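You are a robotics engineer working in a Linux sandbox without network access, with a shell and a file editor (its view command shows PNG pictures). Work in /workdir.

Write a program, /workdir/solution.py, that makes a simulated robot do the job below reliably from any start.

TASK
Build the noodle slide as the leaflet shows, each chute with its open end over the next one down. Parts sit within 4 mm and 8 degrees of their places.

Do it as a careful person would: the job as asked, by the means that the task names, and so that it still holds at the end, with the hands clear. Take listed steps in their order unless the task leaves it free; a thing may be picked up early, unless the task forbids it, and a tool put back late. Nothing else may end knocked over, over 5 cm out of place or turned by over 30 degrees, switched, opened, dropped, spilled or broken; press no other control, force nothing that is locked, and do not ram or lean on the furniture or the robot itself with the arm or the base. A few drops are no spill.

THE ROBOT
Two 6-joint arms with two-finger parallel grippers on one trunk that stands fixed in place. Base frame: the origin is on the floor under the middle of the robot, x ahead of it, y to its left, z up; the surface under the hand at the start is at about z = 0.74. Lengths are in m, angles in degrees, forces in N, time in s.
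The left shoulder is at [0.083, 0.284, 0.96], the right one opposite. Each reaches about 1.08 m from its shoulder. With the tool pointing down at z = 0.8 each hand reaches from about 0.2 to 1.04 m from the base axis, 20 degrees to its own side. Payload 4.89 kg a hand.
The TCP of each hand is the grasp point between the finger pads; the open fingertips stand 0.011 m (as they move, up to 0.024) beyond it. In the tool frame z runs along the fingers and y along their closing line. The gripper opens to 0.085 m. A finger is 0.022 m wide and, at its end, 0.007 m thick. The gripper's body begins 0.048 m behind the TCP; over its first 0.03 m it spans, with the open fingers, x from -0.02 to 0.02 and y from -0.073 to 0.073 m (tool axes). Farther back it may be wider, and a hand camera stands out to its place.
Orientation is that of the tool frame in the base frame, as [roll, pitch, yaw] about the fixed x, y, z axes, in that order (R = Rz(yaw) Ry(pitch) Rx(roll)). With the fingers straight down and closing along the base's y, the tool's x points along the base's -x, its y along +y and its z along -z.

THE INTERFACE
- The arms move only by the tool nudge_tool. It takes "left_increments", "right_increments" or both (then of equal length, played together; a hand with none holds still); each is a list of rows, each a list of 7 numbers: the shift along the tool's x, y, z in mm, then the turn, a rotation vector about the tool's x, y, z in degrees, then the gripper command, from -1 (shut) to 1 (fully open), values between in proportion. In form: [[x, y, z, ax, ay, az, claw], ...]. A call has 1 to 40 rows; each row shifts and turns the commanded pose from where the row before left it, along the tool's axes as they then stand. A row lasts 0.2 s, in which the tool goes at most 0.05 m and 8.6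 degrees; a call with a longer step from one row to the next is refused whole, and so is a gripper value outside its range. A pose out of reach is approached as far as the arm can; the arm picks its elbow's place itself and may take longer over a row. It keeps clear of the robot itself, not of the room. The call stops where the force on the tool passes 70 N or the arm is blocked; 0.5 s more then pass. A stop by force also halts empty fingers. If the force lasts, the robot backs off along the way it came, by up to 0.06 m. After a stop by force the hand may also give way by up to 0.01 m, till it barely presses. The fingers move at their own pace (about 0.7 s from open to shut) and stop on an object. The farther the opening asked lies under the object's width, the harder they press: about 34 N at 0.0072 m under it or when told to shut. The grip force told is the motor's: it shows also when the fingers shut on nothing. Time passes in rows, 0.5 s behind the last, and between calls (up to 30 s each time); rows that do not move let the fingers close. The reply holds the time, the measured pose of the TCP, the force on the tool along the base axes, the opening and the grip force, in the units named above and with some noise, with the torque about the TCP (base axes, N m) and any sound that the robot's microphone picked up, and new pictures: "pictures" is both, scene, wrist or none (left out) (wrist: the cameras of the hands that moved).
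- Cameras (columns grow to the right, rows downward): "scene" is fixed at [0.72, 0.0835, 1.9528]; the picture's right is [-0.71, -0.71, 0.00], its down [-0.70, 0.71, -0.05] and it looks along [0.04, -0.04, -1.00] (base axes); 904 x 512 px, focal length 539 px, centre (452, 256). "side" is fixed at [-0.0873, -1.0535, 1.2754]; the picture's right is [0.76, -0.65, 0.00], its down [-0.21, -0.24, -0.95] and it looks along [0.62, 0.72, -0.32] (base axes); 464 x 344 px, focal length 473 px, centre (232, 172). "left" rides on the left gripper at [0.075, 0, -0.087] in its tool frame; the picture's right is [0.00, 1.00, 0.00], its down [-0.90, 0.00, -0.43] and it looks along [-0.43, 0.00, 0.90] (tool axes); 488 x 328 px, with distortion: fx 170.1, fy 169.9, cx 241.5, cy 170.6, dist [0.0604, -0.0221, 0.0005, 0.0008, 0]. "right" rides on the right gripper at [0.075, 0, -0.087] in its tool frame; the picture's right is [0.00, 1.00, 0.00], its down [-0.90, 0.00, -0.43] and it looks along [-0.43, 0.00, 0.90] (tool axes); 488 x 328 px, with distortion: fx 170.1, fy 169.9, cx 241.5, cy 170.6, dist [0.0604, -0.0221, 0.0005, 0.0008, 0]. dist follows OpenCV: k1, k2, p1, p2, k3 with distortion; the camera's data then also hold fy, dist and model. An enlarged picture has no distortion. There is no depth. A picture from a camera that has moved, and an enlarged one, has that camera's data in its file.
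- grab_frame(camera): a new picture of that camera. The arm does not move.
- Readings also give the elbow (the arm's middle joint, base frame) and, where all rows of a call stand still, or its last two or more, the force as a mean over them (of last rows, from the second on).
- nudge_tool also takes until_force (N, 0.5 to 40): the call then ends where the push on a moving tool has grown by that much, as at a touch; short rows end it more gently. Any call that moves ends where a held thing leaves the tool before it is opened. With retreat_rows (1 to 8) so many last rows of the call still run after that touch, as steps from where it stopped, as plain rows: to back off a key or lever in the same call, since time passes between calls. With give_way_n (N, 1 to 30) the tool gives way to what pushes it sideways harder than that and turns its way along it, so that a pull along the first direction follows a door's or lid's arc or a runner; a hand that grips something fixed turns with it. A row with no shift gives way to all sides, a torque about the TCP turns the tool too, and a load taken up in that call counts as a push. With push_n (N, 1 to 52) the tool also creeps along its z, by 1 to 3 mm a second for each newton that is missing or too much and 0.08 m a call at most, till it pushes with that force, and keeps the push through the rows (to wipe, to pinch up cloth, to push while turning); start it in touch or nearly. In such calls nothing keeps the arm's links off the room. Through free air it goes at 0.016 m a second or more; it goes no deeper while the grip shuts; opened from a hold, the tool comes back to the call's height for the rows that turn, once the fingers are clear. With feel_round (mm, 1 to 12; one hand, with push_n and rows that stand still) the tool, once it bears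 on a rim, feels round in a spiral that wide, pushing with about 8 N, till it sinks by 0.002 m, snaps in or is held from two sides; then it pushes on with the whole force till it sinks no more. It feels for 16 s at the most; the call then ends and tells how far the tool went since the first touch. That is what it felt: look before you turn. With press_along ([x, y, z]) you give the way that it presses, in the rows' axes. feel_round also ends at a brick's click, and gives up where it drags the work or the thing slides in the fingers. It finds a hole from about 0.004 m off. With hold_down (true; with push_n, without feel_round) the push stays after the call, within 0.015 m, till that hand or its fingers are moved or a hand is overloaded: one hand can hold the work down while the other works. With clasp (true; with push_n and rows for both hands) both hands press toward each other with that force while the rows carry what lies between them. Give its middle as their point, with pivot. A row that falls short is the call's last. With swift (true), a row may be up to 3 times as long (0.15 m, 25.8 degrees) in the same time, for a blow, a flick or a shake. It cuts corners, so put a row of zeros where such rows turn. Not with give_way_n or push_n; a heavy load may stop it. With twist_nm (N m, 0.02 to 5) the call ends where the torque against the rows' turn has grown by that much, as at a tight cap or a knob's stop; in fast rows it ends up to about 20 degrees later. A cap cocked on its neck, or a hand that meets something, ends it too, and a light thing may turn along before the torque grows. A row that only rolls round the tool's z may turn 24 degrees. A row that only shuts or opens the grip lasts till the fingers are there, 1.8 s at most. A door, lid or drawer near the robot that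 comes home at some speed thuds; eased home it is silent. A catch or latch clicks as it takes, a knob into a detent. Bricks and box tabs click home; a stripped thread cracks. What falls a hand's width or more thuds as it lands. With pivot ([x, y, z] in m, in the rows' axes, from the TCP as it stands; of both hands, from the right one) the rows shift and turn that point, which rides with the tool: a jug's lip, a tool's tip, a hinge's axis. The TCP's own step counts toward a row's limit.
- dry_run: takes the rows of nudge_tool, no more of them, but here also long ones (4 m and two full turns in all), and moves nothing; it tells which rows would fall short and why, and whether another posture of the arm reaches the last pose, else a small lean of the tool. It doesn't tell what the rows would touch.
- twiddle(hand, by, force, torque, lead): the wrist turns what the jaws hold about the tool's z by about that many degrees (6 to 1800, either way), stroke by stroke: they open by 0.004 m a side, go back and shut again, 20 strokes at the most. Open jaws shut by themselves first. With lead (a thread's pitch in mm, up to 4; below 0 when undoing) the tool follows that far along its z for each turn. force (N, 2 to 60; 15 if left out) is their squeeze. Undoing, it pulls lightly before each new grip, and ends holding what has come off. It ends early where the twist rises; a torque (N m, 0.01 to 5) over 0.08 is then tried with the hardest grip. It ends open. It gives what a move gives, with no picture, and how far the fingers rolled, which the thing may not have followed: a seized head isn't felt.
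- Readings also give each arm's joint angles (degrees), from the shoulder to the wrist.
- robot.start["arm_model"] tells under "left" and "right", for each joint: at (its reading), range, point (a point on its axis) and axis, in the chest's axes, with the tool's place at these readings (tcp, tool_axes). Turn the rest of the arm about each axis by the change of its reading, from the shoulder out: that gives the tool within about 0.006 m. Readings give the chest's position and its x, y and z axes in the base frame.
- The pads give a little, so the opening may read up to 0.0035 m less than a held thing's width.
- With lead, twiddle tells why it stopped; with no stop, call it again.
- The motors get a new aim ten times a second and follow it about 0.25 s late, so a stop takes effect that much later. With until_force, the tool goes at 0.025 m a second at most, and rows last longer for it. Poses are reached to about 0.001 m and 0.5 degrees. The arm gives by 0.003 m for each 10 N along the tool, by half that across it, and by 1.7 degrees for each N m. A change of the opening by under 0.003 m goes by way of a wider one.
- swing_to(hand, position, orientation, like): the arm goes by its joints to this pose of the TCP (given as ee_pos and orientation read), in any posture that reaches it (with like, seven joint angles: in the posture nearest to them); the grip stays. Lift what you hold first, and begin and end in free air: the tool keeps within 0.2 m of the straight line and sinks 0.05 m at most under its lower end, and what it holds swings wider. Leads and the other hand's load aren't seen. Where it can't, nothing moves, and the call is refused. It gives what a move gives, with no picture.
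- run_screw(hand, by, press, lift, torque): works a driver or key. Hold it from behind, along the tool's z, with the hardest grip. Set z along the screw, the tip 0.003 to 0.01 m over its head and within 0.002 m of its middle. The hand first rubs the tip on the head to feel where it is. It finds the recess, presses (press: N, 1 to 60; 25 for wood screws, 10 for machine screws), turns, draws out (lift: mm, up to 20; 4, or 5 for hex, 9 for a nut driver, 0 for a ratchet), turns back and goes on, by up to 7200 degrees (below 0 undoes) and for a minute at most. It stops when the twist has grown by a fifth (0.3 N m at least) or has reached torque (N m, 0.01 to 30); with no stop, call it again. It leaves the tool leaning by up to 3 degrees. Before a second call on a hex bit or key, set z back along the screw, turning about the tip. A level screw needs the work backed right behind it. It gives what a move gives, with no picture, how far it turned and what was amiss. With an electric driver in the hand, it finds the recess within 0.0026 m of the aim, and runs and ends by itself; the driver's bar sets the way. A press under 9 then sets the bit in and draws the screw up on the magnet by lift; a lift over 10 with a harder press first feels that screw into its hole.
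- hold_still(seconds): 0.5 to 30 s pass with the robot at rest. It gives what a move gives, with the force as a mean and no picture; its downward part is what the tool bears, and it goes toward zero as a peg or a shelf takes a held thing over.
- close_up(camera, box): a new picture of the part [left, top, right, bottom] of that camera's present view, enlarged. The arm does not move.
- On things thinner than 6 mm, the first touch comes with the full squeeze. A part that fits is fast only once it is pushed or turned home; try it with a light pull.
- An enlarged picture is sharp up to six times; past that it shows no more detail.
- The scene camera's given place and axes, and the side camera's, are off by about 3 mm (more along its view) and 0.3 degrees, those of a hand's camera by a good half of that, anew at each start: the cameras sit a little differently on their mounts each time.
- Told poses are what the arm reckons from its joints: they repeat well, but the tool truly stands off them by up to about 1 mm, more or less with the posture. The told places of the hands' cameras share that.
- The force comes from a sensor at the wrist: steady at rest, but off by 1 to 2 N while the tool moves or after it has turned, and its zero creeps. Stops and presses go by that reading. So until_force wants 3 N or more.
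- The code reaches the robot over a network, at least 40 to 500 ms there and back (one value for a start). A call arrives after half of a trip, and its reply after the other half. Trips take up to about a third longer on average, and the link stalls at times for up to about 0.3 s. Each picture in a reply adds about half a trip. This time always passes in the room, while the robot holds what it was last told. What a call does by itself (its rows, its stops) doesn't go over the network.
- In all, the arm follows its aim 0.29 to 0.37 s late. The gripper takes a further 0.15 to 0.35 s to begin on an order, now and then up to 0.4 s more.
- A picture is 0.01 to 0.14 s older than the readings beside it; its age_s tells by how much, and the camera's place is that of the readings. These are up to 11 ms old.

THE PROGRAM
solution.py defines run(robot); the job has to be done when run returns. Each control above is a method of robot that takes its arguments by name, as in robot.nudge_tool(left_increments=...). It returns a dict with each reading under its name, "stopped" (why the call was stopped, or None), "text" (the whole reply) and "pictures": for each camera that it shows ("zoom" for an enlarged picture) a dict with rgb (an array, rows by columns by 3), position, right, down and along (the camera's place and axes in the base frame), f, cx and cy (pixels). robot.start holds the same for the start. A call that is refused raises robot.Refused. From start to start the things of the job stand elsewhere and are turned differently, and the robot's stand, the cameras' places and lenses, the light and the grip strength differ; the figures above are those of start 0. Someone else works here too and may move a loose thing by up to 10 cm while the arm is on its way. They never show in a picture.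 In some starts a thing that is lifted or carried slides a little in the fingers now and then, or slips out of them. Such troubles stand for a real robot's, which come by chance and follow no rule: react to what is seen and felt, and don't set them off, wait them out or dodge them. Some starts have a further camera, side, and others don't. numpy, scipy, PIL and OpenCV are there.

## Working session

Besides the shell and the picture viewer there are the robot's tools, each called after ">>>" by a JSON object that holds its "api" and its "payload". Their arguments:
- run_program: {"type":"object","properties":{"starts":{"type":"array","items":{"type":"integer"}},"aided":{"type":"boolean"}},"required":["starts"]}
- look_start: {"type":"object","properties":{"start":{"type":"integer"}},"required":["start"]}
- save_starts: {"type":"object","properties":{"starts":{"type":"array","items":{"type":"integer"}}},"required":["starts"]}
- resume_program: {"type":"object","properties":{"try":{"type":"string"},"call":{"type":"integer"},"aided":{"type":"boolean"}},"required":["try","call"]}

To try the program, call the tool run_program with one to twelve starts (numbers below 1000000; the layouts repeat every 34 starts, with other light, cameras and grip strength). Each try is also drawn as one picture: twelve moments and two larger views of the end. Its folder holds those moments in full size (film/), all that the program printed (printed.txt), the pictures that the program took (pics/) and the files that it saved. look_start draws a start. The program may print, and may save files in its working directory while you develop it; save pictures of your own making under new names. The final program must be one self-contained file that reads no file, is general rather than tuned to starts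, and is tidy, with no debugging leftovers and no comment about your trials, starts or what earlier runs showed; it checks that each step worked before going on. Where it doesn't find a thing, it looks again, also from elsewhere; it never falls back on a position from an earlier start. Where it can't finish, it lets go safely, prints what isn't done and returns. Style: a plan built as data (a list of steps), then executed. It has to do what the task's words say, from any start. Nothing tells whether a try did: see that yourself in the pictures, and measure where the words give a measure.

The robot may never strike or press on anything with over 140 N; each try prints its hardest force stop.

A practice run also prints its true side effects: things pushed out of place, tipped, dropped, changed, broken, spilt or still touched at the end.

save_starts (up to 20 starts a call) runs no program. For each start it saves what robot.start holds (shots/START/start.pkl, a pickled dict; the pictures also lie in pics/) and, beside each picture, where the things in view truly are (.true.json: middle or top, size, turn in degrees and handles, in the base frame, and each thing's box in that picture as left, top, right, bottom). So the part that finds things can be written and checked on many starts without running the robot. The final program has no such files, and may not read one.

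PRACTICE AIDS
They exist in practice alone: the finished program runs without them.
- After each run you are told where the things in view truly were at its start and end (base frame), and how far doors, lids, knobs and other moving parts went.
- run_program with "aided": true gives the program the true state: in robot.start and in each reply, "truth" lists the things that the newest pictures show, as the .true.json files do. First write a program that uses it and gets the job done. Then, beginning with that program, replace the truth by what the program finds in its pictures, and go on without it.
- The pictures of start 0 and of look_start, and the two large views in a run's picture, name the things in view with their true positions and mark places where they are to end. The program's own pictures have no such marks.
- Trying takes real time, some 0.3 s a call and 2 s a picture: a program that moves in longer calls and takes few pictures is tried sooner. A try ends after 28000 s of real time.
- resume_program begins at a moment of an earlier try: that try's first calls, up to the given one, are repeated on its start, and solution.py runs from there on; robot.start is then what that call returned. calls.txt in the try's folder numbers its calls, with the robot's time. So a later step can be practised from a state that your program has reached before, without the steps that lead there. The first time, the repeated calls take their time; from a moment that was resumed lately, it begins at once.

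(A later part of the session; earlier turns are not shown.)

```bash
cd /workdir && ls runs | tail -15 && wc -l src/*.py solution.py && grep -n -i -B8 -A12 "blocked" runs/015_start18/log.txt | cut -c1-220
```

```text
014_start16
014_start2
014_start4
014_start5
014_start8
015_start10
015_start11
015_start12
015_start17
015_start18
015_start19
015_start34
015_start37
015_start6
015_start8
    77 src/10_geom.py
   153 src/20_shapes.py
   102 src/22_robot.py
   116 src/25_kinds.py
   118 src/30_fit.py
   134 src/32_fit.py
   151 src/34_search.py
   108 src/40_arm.py
   204 src/50_plan.py
   654 src/60_job.py
  1894 solution.py
  3711 total
45- 170   327   took w25.9 [-0.2 -0.0 -0.1 | -0.1 -0.0 0.2]
46- 173   334   seat [0.7, 0.7] base (833.9 -45.1 739.8 y-89.9 t0.0) [64.8 80.4 14.0 | 0.0 0.0 0.0]
47- 174   334   hold [0.73, 0.73] False w25.9 [-0.2 0.4 0.3 | 0.0 0.1 0.4] loose [-0.4 0.4 0.5 | 0.1 0.3 0.6] ERR [-0.3  0.1  0.1] y0.2 t0.1/0
48- 179   344   lower short -0.1 off [0.5 0.0 -0.1 | 0.1 0.0 0.0] F [-1.7, -1.9, 0.5]
49- 183   349 BUILT 3 long post third peg [0.75] [-0.4 0.1 -0.2 | -0.3 -0.1 0.1] ERR [-0.6  0.1 -0.2] y0.1 t0.0/0
50- 183   349   choose 0.1s ('left', 'long post', '(772.4 509.4 741.7 y-18.5 t0.1)', 'w26 c0.0 slant 30', False)
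51- 186   362   inspect 1 [0.67, 0.67] (774.4 509.4 739.4 y-24.1 t0.1) ERR [ 0.4 -0.7 -0.6] y-2.1 t0.1/0
52- 186   362   choose 0.0s ('left', 'long post', '(774.4 509.4 739.4 y-24.1 t0.1)', 'w26 c0.0 slant 30', False)
53: 187   363    stopped: stopped in row 2 (left hand): the arm was blocked; the commanded pose is now the measured one
54: 187   363 SETBACK the left arm was stopped: stopped in row 2 (left hand): the arm was blocked; the commanded pose is now the measured one [] (774.3 509.2 739.4 y-24.4 t0.0)
55- 195   367 audit [0.68, 0.64, 0.64, 0.64, 0.59] 5
56- 195   367 survey 2s base (833.8 -44.8 740.0 y-89.9 t0.0) leaflet (1040.9 -6.2 746.3 y-0.4 t1.2) missing [] built 5 odd []
57- 195   367   choose 0.1s ('left', 'long post', '(817.2 298.6 741.8 y-23.7 t0.1)', 'w26 c0.0 slant 30', False)
58- 197   379   inspect 1 [0.63, 0.62] (820.3 298.1 742.5 y-17.7 t0.1) ERR [ 2.3  1.1 -1.5] y-1.7 t0.1/0
59- 197   379   choose 0.0s ('left', 'long post', '(820.3 298.1 742.5 y-17.7 t0.1)', 'w26 c0.0 slant 30', False)
60- 205   393   took w25.9 [0.5 -0.0 0.1 | -0.0 -0.1 0.2]
61- 208   401   seat [0.75, 0.75] base (834.7 -44.9 740.2 y-89.8 t0.0) [124.9 32.0 14.0 | 0.0 -0.0 -0.0]
62- 209   401   hold [0.69, 0.74] 0.74 w25.6 [0.2 0.5 0.2 | 4.6 0.2 7.9] loose [0.2 0.5 0.2 | 5.2 0.2 8.9] ERR [ 0.4 -0.2 -0.3] y-0.8 t0.3/0
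63- 214   412   lower short -0.3 off [0.4 0.3 -0.3 | 0.0 0.2 -0.1] F [0.9, 0.2, 1.3]
64- 218   417 BUILT 3 long post fourth peg [0.77] [0.3 0.2 -1.1 | -0.3 0.2 -0.5] ERR [0.5 0.3 0.2] y-0.8 t0.0/0
65- 218   417   choose 0.1s ('right', 'short post', '(636.3 155.6 742.1 y-7.1 t0.0)', 'w26 c0.0 slant 0', False)
66- 222   436   inspect 1 [0.7, 0.7] (636.7 156.3 741.9 y-33.4 t0.1) ERR [-1.2  0.3  1.9] y0.6 t0.1/0
```

```bash
cd /workdir && cat src/60_job.py
```

```text
# ---------------------------------------------------------------- the plan

Step = collections.namedtuple('Step', 'number kind site facing', defaults=[0])

PLAN = [  # the leaflet's steps; facing is the turn of a chute's open end or the nozzle on the base
    Step(2, WHEEL, 'forks'),
    Step(2, CUP, 'ring'),
    Step(3, LONG_POST, 'first peg'),
    Step(3, LONG_POST, 'second peg'),
    Step(3, LONG_POST, 'third peg'),
    Step(3, LONG_POST, 'fourth peg'),
    Step(3, SHORT_POST, 'fifth peg'),
    Step(4, LONG_POST, 'first peg'),
    Step(4, LONG_POST, 'second peg'),
    Step(4, SHORT_POST, 'first peg'),
    Step(4, SHORT_POST, 'third peg'),
    Step(5, CHUTE, 'fifth peg', 180),
    Step(6, CHUTE, 'fourth peg', -90),
    Step(7, CHUTE, 'third peg'),
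    Step(8, CHUTE, 'second peg'),
    Step(9, SPOUT, 'first peg')]

KINDS = list(dict.fromkeys(step.kind for step in PLAN))
PEG = Shape(peg(0, 0, 0, DARK))
PATIENCE = 4


def steps_under(step):
    return [s for s in PLAN[:PLAN.index(step)] if s.site == step.site]


def seat_of(step):
    """The pose that the leaflet gives a step's part, in the frame of the base."""
    height = sum(s.kind.height for s in steps_under(step))
    return shift(*np.multiply(SITES[step.site], MM) + height * Z_AXIS) @ turn(Z_AXIS, step.facing)


def faces_of(things):
    return [carry(thing.pose, thing.shape.faces) for thing in things]


def around(points, margin):
    """Corners of the box that holds the points with a margin."""
    return np.array(list(itertools.product(*zip(points.min(0) - margin, points.max(0) + margin))))


def levelled(pose, height=None):
    yaw = math.degrees(math.atan2(pose[1, 0] - pose[0, 1], pose[0, 0] + pose[1, 1]))
    return shift(*pose[:2, 3], pose[2, 3] if height is None else height) @ turn(Z_AXIS, yaw)


def refine(shape, pose, views, loose, screens=(), frame=None, reach=5.0, spin=False):
    """Agreement and pose after a fit; with spin, the turn of a post's square peg is searched for too."""
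    start = pose
    pose = fit(shape, pose, views, loose, frame, screens, reach)
    if spin and shape in (LONG_POST.shape, SHORT_POST.shape):
        twist = max((turn(Z_AXIS, angle) for angle in range(-45, 45, 5)),
                    key=lambda twist: agreement(shape, pose @ twist, views, screens))
        pose = fit(shape, pose @ twist, views, loose, frame, screens, 1.5, prior=start @ twist)
    return Match(agreement(shape, pose, views, screens), pose)


Match = collections.namedtuple('Match', 'quality pose')


def best_of(matches):
    return max(matches, key=lambda match: match.quality)


class Job:
    """What is known of the table, and the actions that build the slide."""

    def __init__(self, robot):
        self.robot = robot
        self.arms = [Arm(robot, 'left'), Arm(robot, 'right')]
        self.table = self.base = self.leaflet = self.overview = None
        self.loose, self.built, self.stands = [], {}, []
        self.banned, self.refuted = [], []
        self.scene_mount = np.eye(4)

    # ------------------------------------------------------------ what stands where

    def things(self, without=None):
        """Everything on the table."""
        things = [self.base, self.leaflet, *self.loose, *self.built.values()]
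        things += [] if without and without.kind is WHEEL else self.stands
        return [t for t in things if t and t is not without and t.carrier not in self.arms]

    def obstacles_without(self, part):
        return Obstacles(self.things(part))

    def screens(self, without):
        return faces_of(t for t in self.things(without) if t not in self.stands)

    def slide(self):
        """The base with what is built on it, and the faces of the other things."""
        members = [(BASE.shape, np.eye(4))] + [(part.shape, part.local) for part in self.built.values()]
        return Assembly(members), faces_of(t for t in self.things() if t in self.loose or t is self.leaflet)

    def to_do(self):
        return [step for step in PLAN if step not in self.built]

    def missing(self, kind):
        return sum(step.kind is kind for step in self.to_do()) - sum(part.kind is kind for part in self.loose)

    def place_of(self, step):
        return self.base.pose @ seat_of(step)

    def on_base(self, point):
        x, y, _ = carry(inverse(self.base.pose), point) / MM
        return abs(x) < 155 and abs(y) < 107

    def level_at(self, point):
        """The height of what a thing at that point lies on."""
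        return TABLE + (15 if self.on_base(point) else 2) * MM

    def is_bare(self, points):
        """Whether the table showed bare under each point."""
        under = self.overview.pixels(points * (1, 1, 0) + TABLE * Z_AXIS)
        inside = ((points[..., :2] > self.table[0] + 0.015) & (points[..., :2] < self.table[1] - 0.015)).all(-1)
        return inside & (self.overview.lookup(self.overview.labels, under, OTHER) == WOOD)

    def free_spots(self):
        """Places on the bare table where a part can be set down."""
        (near, right), (_, left) = self.table
        grid = np.array(list(itertools.product(np.arange(near, 1.02, 0.02), np.arange(right, left, 0.02), [TABLE])))
        return grid[self.is_bare(grid[:, None] + np.r_[circle(25, 0, count=12), circle(12, 0, count=6)] * MM).all(1)]

    # ------------------------------------------------------------ moving

    def travel(self, arm, goal):
        """Bring an arm to a pose by a clear way, with the other arm out of the way."""
        for other in self.arms:
            if other is not arm and goal is not arm.rest:
                self.park(other)
        stops = route(arm, Obstacles(self.things()), goal)
        if stops is None:
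            raise Setback(f'there is no clear way for the {arm.side} arm')
        poses = []
        for leg in zip(stops, stops[1:]):
            if np.abs(leg[1] - leg[0]).max() > 0.05:
                poses += [arm.linkage.place(joints)[0] for joints in sweep(arm, leg, 29 * MM, 7)]
                poses.append(poses[-1])
        arm.follow(poses, pause=2)

    def park(self, arm):
        if gap(arm.pose, arm.rest)[0] > 0.03:
            self.travel(arm, arm.rest)

    def arm_near(self, point):
        return self.arms[int(point[1] < 0)]

    def lookout(self, arm, point, distance, spin):
        """A pose from which a hand looks at a point, with its wrist spun by about so much; or None."""
        heading = math.degrees(math.atan2(*(point - arm.linkage.root)[1::-1]))
        obstacles = Obstacles(self.things())
        for farther, lean, more in itertools.product((0, 0.04, 0.08, 0.12), (15, 30, 45), (0, 20, -20)):
            pose = shift(*point) @ pointing(heading, lean) @ turn(Z_AXIS, spin + more) @ shift(z=-distance - farther)
            if arm.linkage.solve(pose)[0][2] > 25 and obstacles.allow(arm, pose, arm.opening, 20 * MM, arm.load):
                return pose
        return None

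    def views_of(self, arm, point, distance, spins, cuts=(None,)):
        """Pictures from several sides of a point; cuts are the sets of points to take a picture of."""
        for spin in spins:
            pose = self.lookout(arm, point, distance, spin)
            if pose is not None:
                self.travel(arm, pose)
                yield from (arm.look(points, past_load=True) for points in cuts)

    def views_round(self, arm, part):
        """Close pictures of a part from two sides."""
        views = self.views_of(arm, part.middle, 0.09, (80, -80, 150, 0), [around(part.corners, 10 * MM)])
        return list(itertools.islice(views, 2))

    # ------------------------------------------------------------ surveying the table

    def scene_view(self, zoom=3):
        """The scene camera's picture, stitched from close-ups of the table."""
        whole = self.robot.grab_frame(camera='scene')['pictures']['scene']
        plain = View(whole)
        table = plain.paint(np.zeros_like(plain.blind), [oblong(580, 1200, -720, 720, 760) * MM])
        columns, rows = (np.linspace(0, size, zoom + 1).round().astype(int).tolist() for size in plain.size)
        boxes = [[left, top, right, bottom] for left, right in zip(columns, columns[1:])
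                 for top, bottom in zip(rows, rows[1:]) if table[top:bottom, left:right].mean() > 0.02]
        tiles = [self.robot.close_up(camera='scene', box=box)['pictures']['zoom'] for box in boxes]
        view = View(stitch(whole, tiles, zoom), self.scene_mount)
        view.balance(FOREGROUND)
        return view

    def survey(self):
        """Look over the whole table with the arms drawn back, and account for every part."""
        for arm in self.arms:
            self.park(arm)
        begun = all(arm.calibrated for arm in self.arms)
        view = self.overview = self.scene_view()
        self.loose = [part for part in self.loose if self.shows(part, view)]
        self.find_fixtures(view)
        if begun:
            self.audit()
        else:
            self.calibrate()
        self.add_parts(view, self.refuted)
        self.search_with_hands()

    def find_fixtures(self, view):
        """Find the table, the leaflet and the base."""
        self.table = find_table(view)
        self.find_leaflet([view])
        if self.base and self.follow_base([view]):
            return
        pose = find_large(view, BASE, self.table)
        if pose is None:
            raise Setback('the base is not to be seen')
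        self.base = self.base or Thing(BASE, pose)
        self.base.pose = levelled(pose, TABLE)

    def find_leaflet(self, views):
        """Search the whole table for the leaflet, then its far half alone."""
        for view, nearest in itertools.product(views, (self.table[0, 0], self.table[:, 0].mean())):
            pose = find_large(view, LEAFLET, np.array([(nearest, self.table[0, 1]), self.table[1]]))
            if pose is not None:
                self.leaflet = Thing(LEAFLET, pose)
                return

    def follow_base(self, views):
        """Fit the slide near its known pose; tells whether it is there."""
        shape, screens = self.slide()
        firm, loose = (refine(shape, levelled(self.base.pose, TABLE), views,
                              spread((mm, mm, 0.2), (0.02, 0.02, mm / 4)), screens, reach=mm + 1.5) for mm in (1, 7))
        quality, pose = loose if loose.quality > firm.quality + 0.05 else firm
        if quality > 0.35:
            self.base.pose = pose
        return quality > 0.35

    def calibrate(self):
        """Learn how the cameras sit and tint, from looks at the base from several sides."""
        quarters = [carry(self.base.pose, oblong(x - 60, x + 60, y - 50, y + 50, 20) * MM)
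                    for x in (-95, 95) for y in (-55, 55)]
        loose, screens = spread((10, 10, 0.2), (0.02, 0.02, 2)), self.screens(self.base)
        for arm in self.arms:
            views = list(self.views_of(arm, self.base.middle, 0.13, (-110, 0, 110), [None] + quarters))
            wide = views[::1 + len(quarters)]
            if not views:
                raise Setback(f'the {arm.side} arm cannot look at the base')
            arm.gains = np.median([view.balance(FOREGROUND) for view in wide], axis=0)
            for view in views:
                view.develop(arm.gains)
            pose = fit(BASE.shape, self.base.pose, wide, loose, screens=screens, reach=14)
            for reach in (6, 2):
                pose = fit(BASE.shape, pose, views, loose, screens=screens, reach=reach, prior=self.base.pose,
                           mount_loose=spread((2, 2, 3), 0.2))
            if agreement(BASE.shape, pose, views, screens) < 0.45:
                raise Setback(f'the {arm.side} camera does not show the base where it should be')
            self.base.pose, arm.mount, arm.calibrated = pose, views[0].mount, True
            self.find_leaflet([] if self.leaflet else wide)
        view = self.overview
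        fit(BASE.shape, self.base.pose, [view], spread(0.01, 0.001), reach=14, mount_loose=spread((3, 3, 5), 0.3))
        self.scene_mount = view.mount
        self.find_fixtures(view)

    def shows(self, part, view):
        """Whether a picture shows a part where it is thought to be."""
        quality, pose = refine(part.shape, part.pose, [view], spread((3, 3, 0.3), (0.3, 0.3, 3)), self.screens(part),
                               reach=3)
        return quality > 0.33 and gap(pose, part.pose)[0] < 5 * MM

    def sits(self, part, views):
        """Whether close pictures show a part on the seat that its pose names."""
        quality, pose = refine(part.shape, part.pose, views, spread((1.5, 1.5, 3), (1.5, 1.5, 3)), self.screens(part),
                               reach=4)
        distance, angle = gap(pose, part.pose)
        return quality > 0.42 and distance < 3.8 * MM and angle < 6

    def audit(self):
        """Strike out built parts that have left their seats, and count a lost one that fell onto its own."""
        for step, part in reversed(list(self.built.items())):
            covered = any(step in steps_under(other) for other in self.built)
            if not covered and not self.shows(part, self.overview):
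                views = self.views_round(self.arm_near(part.middle), part)
                if views and not self.sits(part, views):
                    del self.built[step]
        for step in self.to_do()[:1]:
            part = Thing(step.kind, self.place_of(step))
            if self.missing(step.kind) and self.sits(part, self.views_round(self.arm_near(part.middle), part)):
                self.record(step, part)

    def record(self, step, part):
        part.carrier, part.local = self.base, seat_of(step)
        self.built[step] = part

    def add_parts(self, view, refuted=()):
        """Add the missing parts that a view shows."""
        known = np.zeros_like(view.blind)
        for thing in self.things():
            if thing is not self.base and thing not in self.stands:
                view.paint(known, thing.shape.hulls, thing.pose)
        found = find_parts(view, [kind for kind in KINDS if self.missing(kind)], self.table,
                           cv2.dilate(known, np.ones((5, 5))), self.level_at,
                           faces_of([*self.loose, *self.built.values()]))
        for _, kind, pose in sorted(found, key=lambda entry: -entry[0]):
            part = Thing(kind, pose)
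            others = Obstacles([*self.loose, *self.built.values()])
            overlap = (others.tree.query(carry(pose, kind.shape.cloud))[0] < 4 * MM).mean()
            tried = any(p.kind is kind and np.linalg.norm(p.middle - part.middle) < 8 * MM for p in refuted)
            if self.missing(kind) and overlap < 0.25 and not tried:
                self.loose.append(part)

    def search_with_hands(self):
        """Look from close by for what the scene camera did not show."""
        (near, right), (_, left) = self.table
        places = itertools.product((near + 0.1, near + 0.38), np.linspace(right + 0.13, left - 0.13, 5), [TABLE])
        for place in [self.base.middle, *map(np.array, places)]:
< truncated lines 316-375 >
...      arm.opening = grip.opening
        self.travel(arm, tool @ BACKED_OFF)
        arm.way_out = arm.pose
        screens, tilt = self.screens(part), 0.15 if tilt_of(part.pose) < 1 else 3
        for back, stride in ((40, 8), (6, 4), (0, 2)):
            if arm.follow([part.pose @ grip.pose @ shift(z=-back * MM)], stride * MM, 2, until_force=6):
                raise Setback(f'the fingers met something near the {name}')
            if back:
                views = views + [arm.look(part.corners)]
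                pose = fit(part.shape, part.pose, views, spread(3, (tilt, tilt, 3)), screens=screens, reach=3)
                if agreement(part.shape, pose, views[-1:], screens) < 0.3:
                    raise Setback(f'the {name} is not between the fingers')
                part.pose = pose
        arm.set_opening(0)
        if abs(arm.width - grip.width) > 6 * MM or arm.width < 0.8 * MM:
            raise Setback(f'the fingers did not shut on the {name} as they should')
        if part.kind is WHEEL and not self.stands:
            self.stands.append(Thing(WHEEL, part.pose))
        part.ride_on(arm)
        part.local = shift(y=-(part.local @ grip.pose)[1, 3]) @ part.local
        arm.load, arm.grip, arm.way_out = part, grip, None
        arm.follow([shift(z=part.kind.depth + 15 * MM) @ arm.pose], 6 * MM)
        self.banned.pop()

    # ------------------------------------------------------------ placing a part

    def check_hold(self, arm):
        """Measure how the load sits in the fingers."""
        part = arm.load
        views = [arm.look(around(part.corners, 2 * MM))]
        pads, slipped = arm.pose @ shift(z=12 * MM), spread((5, 1, 5), (4, 8, 6))
        firm = refine(part.shape, part.pose, views, spread((0.7, 0.4, 0.7), (0.7, 0.7, 2)), (), pads, 2.5)
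        loose = refine(part.shape, part.pose, views, slipped, (), pads, 6)
        if max(firm.quality, loose.quality) < 0.55 or gap(loose.pose, firm.pose)[1] > 3:
            slips = [shift(x * MM, 0, z * MM) @ turn(Y_AXIS, angle)
                     for x, z, angle in itertools.product((-8, 0, 8), (0, 10), (-25, 0, 25))]
            starts = [pads @ slip @ inverse(pads) @ part.pose for slip in slips + [turn(X_AXIS, a) for a in (-12, 12)]]
            loose = best_of([loose] + [refine(part.shape, start, views, slipped, (), pads, 6, True) for start in starts])
            loose = best_of([loose, refine(part.shape, loose.pose, views, slipped, (), pads, 6)])
        quality, pose = loose if loose.quality > firm.quality + 0.04 else firm
        if quality < 0.3:
            raise Setback(f'the {part.kind.name} does not show in the fingers')
        part.pose = pose

    def handiest(self, arm, goals):
        """The goal that the load can best be brought to as it is held, or None."""
        part = arm.load
        tools = goals @ inverse(part.local)
        costs = awkwardness(arm, tools, part.kind.depth + 15 * MM)
        costs += np.abs(arm.linkage.solve(tools)[0] - arm.linkage.solve(arm.pose)[0]).max(1) / 250
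        obstacles = self.obstacles_without(part)
        for k in np.argsort(costs)[:np.isfinite(costs).sum()]:
            if all(obstacles.allow(arm, tools[k] @ shift(z=-back * MM), arm.grip.opening, MM, floor=TABLE)
                   for back in (0, 25, 50, 75)):
                return goals[k]
        return None

    def goal_on(self, arm, seat):
        goal = self.handiest(arm, seat @ arm.load.kind.twins)
        if goal is None:
            raise Setback(f'the {arm.load.kind.name} cannot be put in place as it is held')
        return goal

    def viewpoint(self, arm, goal):
        """A pose near a goal from which the camera sees the seat past the load."""
        part = arm.load
        tool = goal @ inverse(part.local)
        marks = carry(goal, np.r_[circle(9, 12, count=8), circle(15, 0, count=8)] * MM)
        held = carry(inverse(arm.eye), np.concatenate([Gripper.at(arm.width).faces, carry(part.local, part.shape.faces)]))
        others = faces_of(t for t in (*self.built.values(), self.leaflet)
                          if t and np.linalg.norm(t.pose[:2, 3] - goal[:2, 3]) > 10 * MM)
        others = np.concatenate(others + [held[:0]])
        options = []
        for rise, aside, heading in itertools.product((18, 35, 55), (15, 30, 45, 65), range(0, 360, 30)):
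            pose = shift(*carry(turn(Z_AXIS, heading), np.array([aside, 0, rise]) * MM)) @ shift(z=part.kind.depth) @ tool
            seen = carry(inverse(pose @ arm.eye), marks)
            lost = hidden(seen, np.concatenate([held, carry(inverse(pose @ arm.eye), others)]))
            lost |= (np.abs(seen[:, :2]) > seen[:, 2:] * (1.2, 0.85)).any(1)
            options.append((300 * lost.mean() + aside + 0.7 * rise, len(options), pose))
        obstacles = Obstacles(self.things())
        for *_, pose in sorted(options):
            if obstacles.allow(arm, pose, arm.width, 10 * MM, part):
                return pose
        raise Setback(f'there is no room to bring the {part.kind.name} near its place')

    def measure_seat(self, arm, step):
        """The pose that a step's part is to take, as this hand's camera sees it."""
        if not self.follow_base([arm.look(past_load=True)]):
            raise Setback('the base is not where it was')
        seat, under = self.place_of(step), steps_under(step)
        if step.site not in PEGS:
            return seat
        views = [arm.look(carry(seat, around(PEG.corners, 14 * MM)), past_load=True)]
        if not under:
            return fit(PEG, seat, views, spread((0.7, 0.7, 0.01), 0.01), screens=self.screens(self.base), reach=2)
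        post = self.built[under[-1]]
        quality, pose = refine(post.shape, post.pose, views, spread((1.5, 1.5, 0.02), (0.1, 0.1, 2)),
                               self.screens(post), reach=3)
        if quality < 0.3:
            raise Setback(f'the post on the {step.site} does not show')
        top = levelled(pose @ shift(z=post.kind.height)) @ turn(Z_AXIS, step.facing)
        return between(top, shift(*(top - seat)[:3, 3]) @ seat, 0.6)

    def lower(self, arm, goal, depth):
        """Bring the load straight down to a pose, gently; how far short of it the load stopped."""
        tool = goal @ inverse(arm.load.local)
        if not any(arm.follow([shift(z=depth + above * MM) @ tool], 4 * MM, 2, until_force=5) for above in (8, 4, 1.5)):
            for force in (5, 8):
                arm.follow([shift(z=-1 * MM) @ tool], 1.5 * MM, 2, until_force=force)
                if not 2 * MM < arm.load.pose[2, 3] - goal[2, 3] < depth - 3 * MM:
                    break
        return arm.load.pose[2, 3] - goal[2, 3]

    def release(self, arm):
        """Open the fingers and draw the hand back."""
        arm.load.ride_on(None)
        arm.load, arm.way_out = None, arm.pose @ BACKED_OFF
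        self.withdraw(arm)

    def withdraw(self, arm):
        arm.set_opening(min(max(arm.opening, arm.width + 12 * MM * (arm.opening == 0)), FULL_OPENING))
        way_out, arm.way_out = arm.way_out, None
        arm.follow([between(arm.pose, way_out, 0.4)], 6 * MM, 0)
        arm.follow([way_out], 12 * MM, 2)

    def mount(self, arm, step):
        """Put the load on its seat, and see that it sits there."""
        part, depth = arm.load, arm.load.kind.depth
        self.banned.append(self.goal_on(arm, self.place_of(step)) @ inverse(part.local))
        for offsets in ([(0, 0)], [(0, 0)], circle(2, 0, count=6)[:, :2]):
            self.travel(arm, self.viewpoint(arm, self.goal_on(arm, self.place_of(step))))
            seat = self.measure_seat(arm, step)
            self.check_hold(arm)
            goal = self.goal_on(arm, seat)
            above = shift(z=depth + 15 * MM) @ goal @ inverse(part.local)
            self.travel(arm, above)
            if any(self.lower(arm, shift(x * MM, y * MM) @ goal, depth) < 2.8 * MM for x, y in offsets):
                self.banned.pop()
                self.release(arm)
                part.pose = seat
                return self.confirm(arm, step, part)
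            arm.follow([above], 5 * MM)
        raise Setback(f'the {part.kind.name} does not go onto the {step.site}')

    def confirm(self, arm, step, part):
        """Count a part as built if pictures show it on its seat."""
        views = [arm.look(around(part.corners, 4 * MM))]
        if not self.sits(part, views) and not self.sits(part, views + self.views_round(arm, part)):
            raise Setback(f'the {part.kind.name} does not sit on the {step.site}')
        self.loose.remove(part)
        self.record(step, part)

    def set_down(self, arm, stage):
        """Put the load on the bare table."""
        part = arm.load
        self.travel(arm, shift(z=30 * MM) @ stage @ inverse(part.local))
        self.check_hold(arm)
        if self.lower(arm, stage, 0) > 5 * MM:
            raise Setback(f'the {part.kind.name} met something on its way down')
        self.release(arm)
        part.pose = stage

    # ------------------------------------------------------------ the steps

    def do(self, step):
        """Carry a part to the step's place, by way of the table where one grip will not do."""
        for _ in range(8):
            parts = [part for part in self.loose if part.kind is step.kind]
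            if not parts:
                raise Setback(f'no {step.kind.name} is to be seen')
            goals, spots = self.place_of(step) @ step.kind.twins, self.free_spots()
            plan = self.choose(parts, goals, self.arms, spots)
            if plan is None:
                self.make_room(parts, goals[0])
            elif plan := self.fetch(plan, goals, spots):
                if plan.stage is None:
                    return self.mount(plan.arm, step)
                self.set_down(plan.arm, plan.stage)
        raise Setback(f'no {step.kind.name} could be brought to the {step.site}')

    def make_room(self, parts, goal):
        """Look at the wanted parts from close by, or else move away a loose part near them or their goal."""
        for part in [part for part in parts if not part.inspected]:
            arm = self.arm_near(part.middle)
            pose = self.lookout(arm, part.middle, 0.09, 0)
            if pose is not None:
                self.travel(arm, pose)
                return self.inspect(arm, part)
        wanted = np.concatenate([part.corners for part in parts] + [carry(goal, parts[0].shape.corners)])
        gaps = {part: Obstacles([part]).distance(wanted) for part in self.loose if part not in parts}
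        if not any(self.move_aside(part) for part in sorted(gaps, key=gaps.get) if gaps[part] < 0.07):
            raise Setback(f'no grip is free on a {parts[0].kind.name}')

    def still_to_come(self):
        return [Thing(step.kind, self.place_of(step)) for step in self.to_do()]

    def clear_round_slide(self):
        """Move out the loose parts that lie on the base or that the growing slide would shut in."""
        later = Obstacles([t for t in self.things() if t not in self.loose + self.stands] + self.still_to_come()[:-1])
        chooser = Chooser(self.arms, self.arms, lambda part: later, self.is_bare)
        for part in [part for part in self.loose if part.kind is not self.to_do()[0].kind]:
            if self.on_base(part.middle) or not chooser.is_handy(part):
                self.move_aside(part)

    def move_aside(self, part):
        """Put a part on an open spot if a way can be found; tells whether one was."""
        spots = self.free_spots()
        slide = Obstacles([t for t in self.things() if t not in self.loose + self.stands] + self.still_to_come())
        room = np.minimum(slide.tree.query(spots)[0] - 0.03, Obstacles(self.loose).tree.query(spots)[0])
        spots = spots[room >= min(0.06, np.percentile(room, 80))] if len(spots) else spots
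        plan = part.kind is not WHEEL and self.choose([part], None, self.arms, spots)
        if plan and (taken := self.fetch(plan, None, spots)):
            self.set_down(taken.arm, taken.stage)
        return bool(plan)

    def resting_poses(self, part):
        """Sets of poses in which a part could be left: on its stand, upright on a free spot, or as it hangs."""
        yield from (stand.pose @ WHEEL.twins for stand in self.stands if part.kind is WHEEL)
        spots = sorted(self.free_spots(), key=lambda spot: math.dist(spot, part.middle))
        chooser = Chooser((), (), self.obstacles_without, self.is_bare)
        for rest in (part.kind.rests[0], part.pose):
            low = carry(rest, part.shape.corners)[:, 2].min()
            centred = shift(*-carry(rest, part.shape.middle)[:2], -low) @ rest
            for spot in spots[::3]:
                stages = [shift(*spot) @ spin @ centred for spin in turns(Z_AXIS, 30)]
                yield np.reshape([stage for stage in stages if chooser.fits_at(part, stage)], (-1, 4, 4))

    def put_away(self, arm):
        """Get rid of the load, gently."""
        part = arm.load
        arm.follow([shift(z=part.kind.depth + 10 * MM) @ arm.pose], 5 * MM)
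        for stages in self.resting_poses(part):
            stage = self.handiest(arm, stages) if len(stages) else None
            if stage is not None:
                self.travel(arm, shift(z=50 * MM) @ stage @ inverse(part.local))
                arm.follow([shift(z=-20 * MM) @ stage @ inverse(part.local)], 3 * MM, 2, until_force=4)
                return self.release(arm)
        raise Setback(f'there is no free spot for the {part.kind.name}')

    def free_hands(self):
        """After a setback, set down what is held and draw the hands out from among the parts."""
        for arm in self.arms:
            if arm.load and arm.holds():
                self.put_away(arm)
            elif arm.load:
                self.loose.remove(arm.load)
                arm.load = None
                arm.follow([shift(z=20 * MM) @ arm.pose], 6 * MM)
            elif arm.way_out is not None:
                self.withdraw(arm)

    def round(self):
        """Take stock and build what is left; tells whether the slide was found complete."""
        self.free_hands()
        self.survey()
        steps = self.to_do()
        if steps:
            self.clear_round_slide()
        for step in steps:
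            self.do(step)
        return not steps


def run(robot):
    job = Job(robot)
    most, vain = 0, 0
    while vain < PATIENCE:
        try:
            if job.round():
                break
        except (Setback, robot.Refused) as setback:
            print('Setback:', setback)
        most, vain = (len(job.built), 0) if len(job.built) > most else (most, vain + 1)
    for action in (job.free_hands, *(functools.partial(job.park, arm) for arm in job.arms)):
        try:
            action()
        except (Setback, robot.Refused) as setback:
            print('Could not draw back:', setback)
    for step in job.to_do():
        print(f'Not done: the {step.kind.name} on the {step.site} (step {step.number})')
```

```bash
cd /workdir && sed -n 310,380p src/60_job.py; cat src/40_arm.py
```

```text
    def search_with_hands(self):
        """Look from close by for what the scene camera did not show."""
        (near, right), (_, left) = self.table
        places = itertools.product((near + 0.1, near + 0.38), np.linspace(right + 0.13, left - 0.13, 5), [TABLE])
        for place in [self.base.middle, *map(np.array, places)]:
            arm = self.arm_near(place)
            views = self.views_of(arm, place, 0.16, (0, 120 * arm.linkage.sign))
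            while any(map(self.missing, KINDS)) and (view := next(views, None)):
                self.add_parts(view)

    # ------------------------------------------------------------ taking a part

    def inspect(self, arm, part):
        """Measure a loose part from close by; the pictures that it took, or None if it has gone elsewhere."""
        kind, screens = part.kind, self.screens(part)
        view = arm.look(around(part.corners, 8 * MM))
        views, unknown = [view], view.blind.copy()
        for other in self.things(part):
            if other.kind.colours == kind.colours and other not in self.stands:
                view.paint(unknown, other.shape.hulls, other.pose)
        _, _, guess = explain(view, [kind], view.pixels(part.middle), np.ones_like(unknown), unknown,
                              self.level_at(part.middle), screens)
        starts = [part.pose] + ([] if guess is None else [guess])
        quality, pose = best_of(refine(part.shape, start, views, spread((8, 8, 3), (tilt, tilt, 10)), screens, spin=True)
                                for start in starts for tilt in [0.15 if tilt_of(start) < 2 else 5])
        if quality > 0.25 and (quality * exposure(part.shape, pose, views, screens) < 0.55 or tilt_of(pose) > 2):
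            views += self.views_round(arm, part)
            quality, pose = best_of(refine(part.shape, start, views, spread(10, 15), screens, reach=8, spin=True)
                                    for start in [pose] + starts)
        if quality * exposure(part.shape, pose, views, screens) > 0.4:
            part.pose, part.inspected = pose, True
            return views
        self.loose.remove(part)
        self.refuted.append(part)
        self.add_parts(arm.look())
        if self.missing(kind):
            raise Setback(f'a {kind.name} is not where it was')
        return None

    def choose(self, parts, goals, arms, spots):
        """The next carry for one of the parts: to a goal if one can be made, else to one of the spots."""
        for headroom in (10 * MM, 0):
            chooser = Chooser(arms, self.arms, self.obstacles_without, self.is_bare, self.banned, headroom)
            plan = None if goals is None else chooser.direct(parts, goals)
            plan = plan or next(filter(None, (chooser.relayed(part, goals, spots) for part in parts)), None)
            if plan:
                return plan
        return None

    def fetch(self, plan, goals, spots):
        """Go to the part of a planned carry and take it up; the carry as it then stands, or None."""
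        arm, part = plan.arm, plan.part
        arm.opening = plan.grip.opening
        self.travel(arm, part.pose @ plan.grip.pose @ BACKED_OFF)
        views = self.inspect(arm, part)
        plan = views and self.choose([part], goals, [arm], spots)
        if plan:
            self.take(arm, part, plan.grip, views)
        return plan

    def take(self, arm, part, grip, views):
        """Come down round a part, looking on the way, shut the fingers and lift it."""
        tool, name = part.pose @ grip.pose, part.kind.name
        self.banned.append(tool)
        arm.opening = grip.opening
        self.travel(arm, tool @ BACKED_OFF)
        arm.way_out = arm.pose
        screens, tilt = self.screens(part), 0.15 if tilt_of(part.pose) < 1 else 3
        for back, stride in ((40, 8), (6, 4), (0, 2)):
            if arm.follow([part.pose @ grip.pose @ shift(z=-back * MM)], stride * MM, 2, until_force=6):


# ---------------------------------------------------------------- moving and looking with an arm

FULL_OPENING = 0.085


class Setback(Exception):
    """Something did not go as planned; the job looks round and tries again."""


class Thing:
    """A thing in the room; it may ride on the base or in a hand."""

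    def __init__(self, kind, pose):
        self.kind, self.shape, self.local, self.carrier = kind, kind.shape, pose, None
        self.inspected = False

    @property
    def pose(self):
        return self.local if self.carrier is None else self.carrier.pose @ self.local

    @pose.setter
    def pose(self, pose):
        self.local = pose if self.carrier is None else inverse(self.carrier.pose) @ pose

    @property
    def middle(self):
        return carry(self.pose, self.shape.middle)

    @property
    def corners(self):
        return carry(self.pose, self.shape.corners)

    def ride_on(self, carrier):
        pose, self.carrier = self.pose, carrier
        self.pose = pose


class Arm:
    """One arm with its gripper and camera."""

    def __init__(self, robot, side):
        self.robot, self.side = robot, side
        self.linkage = Linkage(robot.start, side)
        self.opening, self.load, self.grip, self.way_out = FULL_OPENING, None, None, None
        self.read(robot.start)
        self.lens = robot.start['pictures'][side]
        self.eye = inverse(self.pose) @ View(self.lens).told
        self.mount, self.gains, self.calibrated = np.eye(4), np.ones(3), False
        self.rest = shift(0.4, 0.45 * self.linkage.sign, 1.0) @ pointing(0)

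    def read(self, reply):
        self.pose = shift(*reply[self.side + '_ee_pos'])
        self.pose[:3, :3] = Rotation.from_euler('xyz', reply[self.side + '_orientation'], degrees=True).as_matrix()
        self.width = reply[self.side + '_grip_width']

    def holds(self):
        return self.width > max(self.grip.width - 15 * MM, 0.8 * MM)

    def send(self, twists, **options):
        """Play rows of motion; tells whether a touch ended them."""
        claw = min(2 * self.opening / FULL_OPENING - 1, 1)
        rows = [[*map(float, twist[:3] / MM), *map(float, np.degrees(twist[3:])), float(claw)] for twist in twists]
        for first in range(0, len(rows), 40):
            reply = self.robot.nudge_tool(**{self.side + '_increments': rows[first:first + 40]}, **options)
            self.read(reply)
            if self.load and not self.holds():
                raise Setback(f'the {self.load.kind.name} is not in the fingers')
            if reply['stopped'] and 'as was asked' not in reply['stopped']:
                raise Setback(f'the {self.side} arm was stopped: {reply["stopped"]}')
            if reply['stopped']:
                return True
        return False

    def follow(self, poses, stride=30 * MM, pause=1, **options):
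        """Go straight from pose to pose, and stay for some rows at the last."""
        twists, here = [], self.pose
        for pose in poses:
            distance, angle = gap(here, pose)
            count = max(1, math.ceil(distance / stride), math.ceil(angle / 7.5))
            steps = [between(here, pose, k / count) for k in range(count + 1)]
            twists += [to_twist(inverse(a) @ b) for a, b in zip(steps, steps[1:])]
            here = pose
        return self.send(twists + [np.zeros(6)] * pause, **options)

    def set_opening(self, opening):
        self.opening = opening
        self.send([np.zeros(6)] * 2)

    def look(self, points=None, past_load=False):
        """A picture just wide enough for the points, blind where the hand is in the way."""
        size = np.array(self.lens['rgb'].shape[1::-1], float)
        middle, span = size / 2, size
        if points is not None:
            local = carry(inverse(self.pose @ self.eye), points)
            flat = np.clip(local[:, :2] / np.maximum(local[:, 2:], 0.01), -1.5, 1.5)
            pixels = flat * self.lens['f'] + (self.lens['cx'], self.lens['cy'])
            span = size * np.clip(((np.ptp(pixels, axis=0) * 1.1 + 24) / size).max(), 1 / 5, 1)
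            middle = np.clip((pixels.min(0) + pixels.max(0)) / 2, span / 2, size - span / 2)
        reply = self.robot.close_up(camera=self.side, box=np.r_[middle - span / 2, middle + span / 2].round().tolist())
        view = View(reply['pictures']['zoom'], self.mount, self.gains)
        self.pose = view.told @ inverse(self.eye)
        view.paint(view.blind, Gripper.at(self.width).hulls[:-1], self.pose)
        if past_load and self.load:
            view.paint(view.blind, self.load.shape.hulls, self.load.pose)
        view.blind = cv2.dilate(view.blind, np.ones((3, 3)), iterations=round(view.f / 60))
        return view
```

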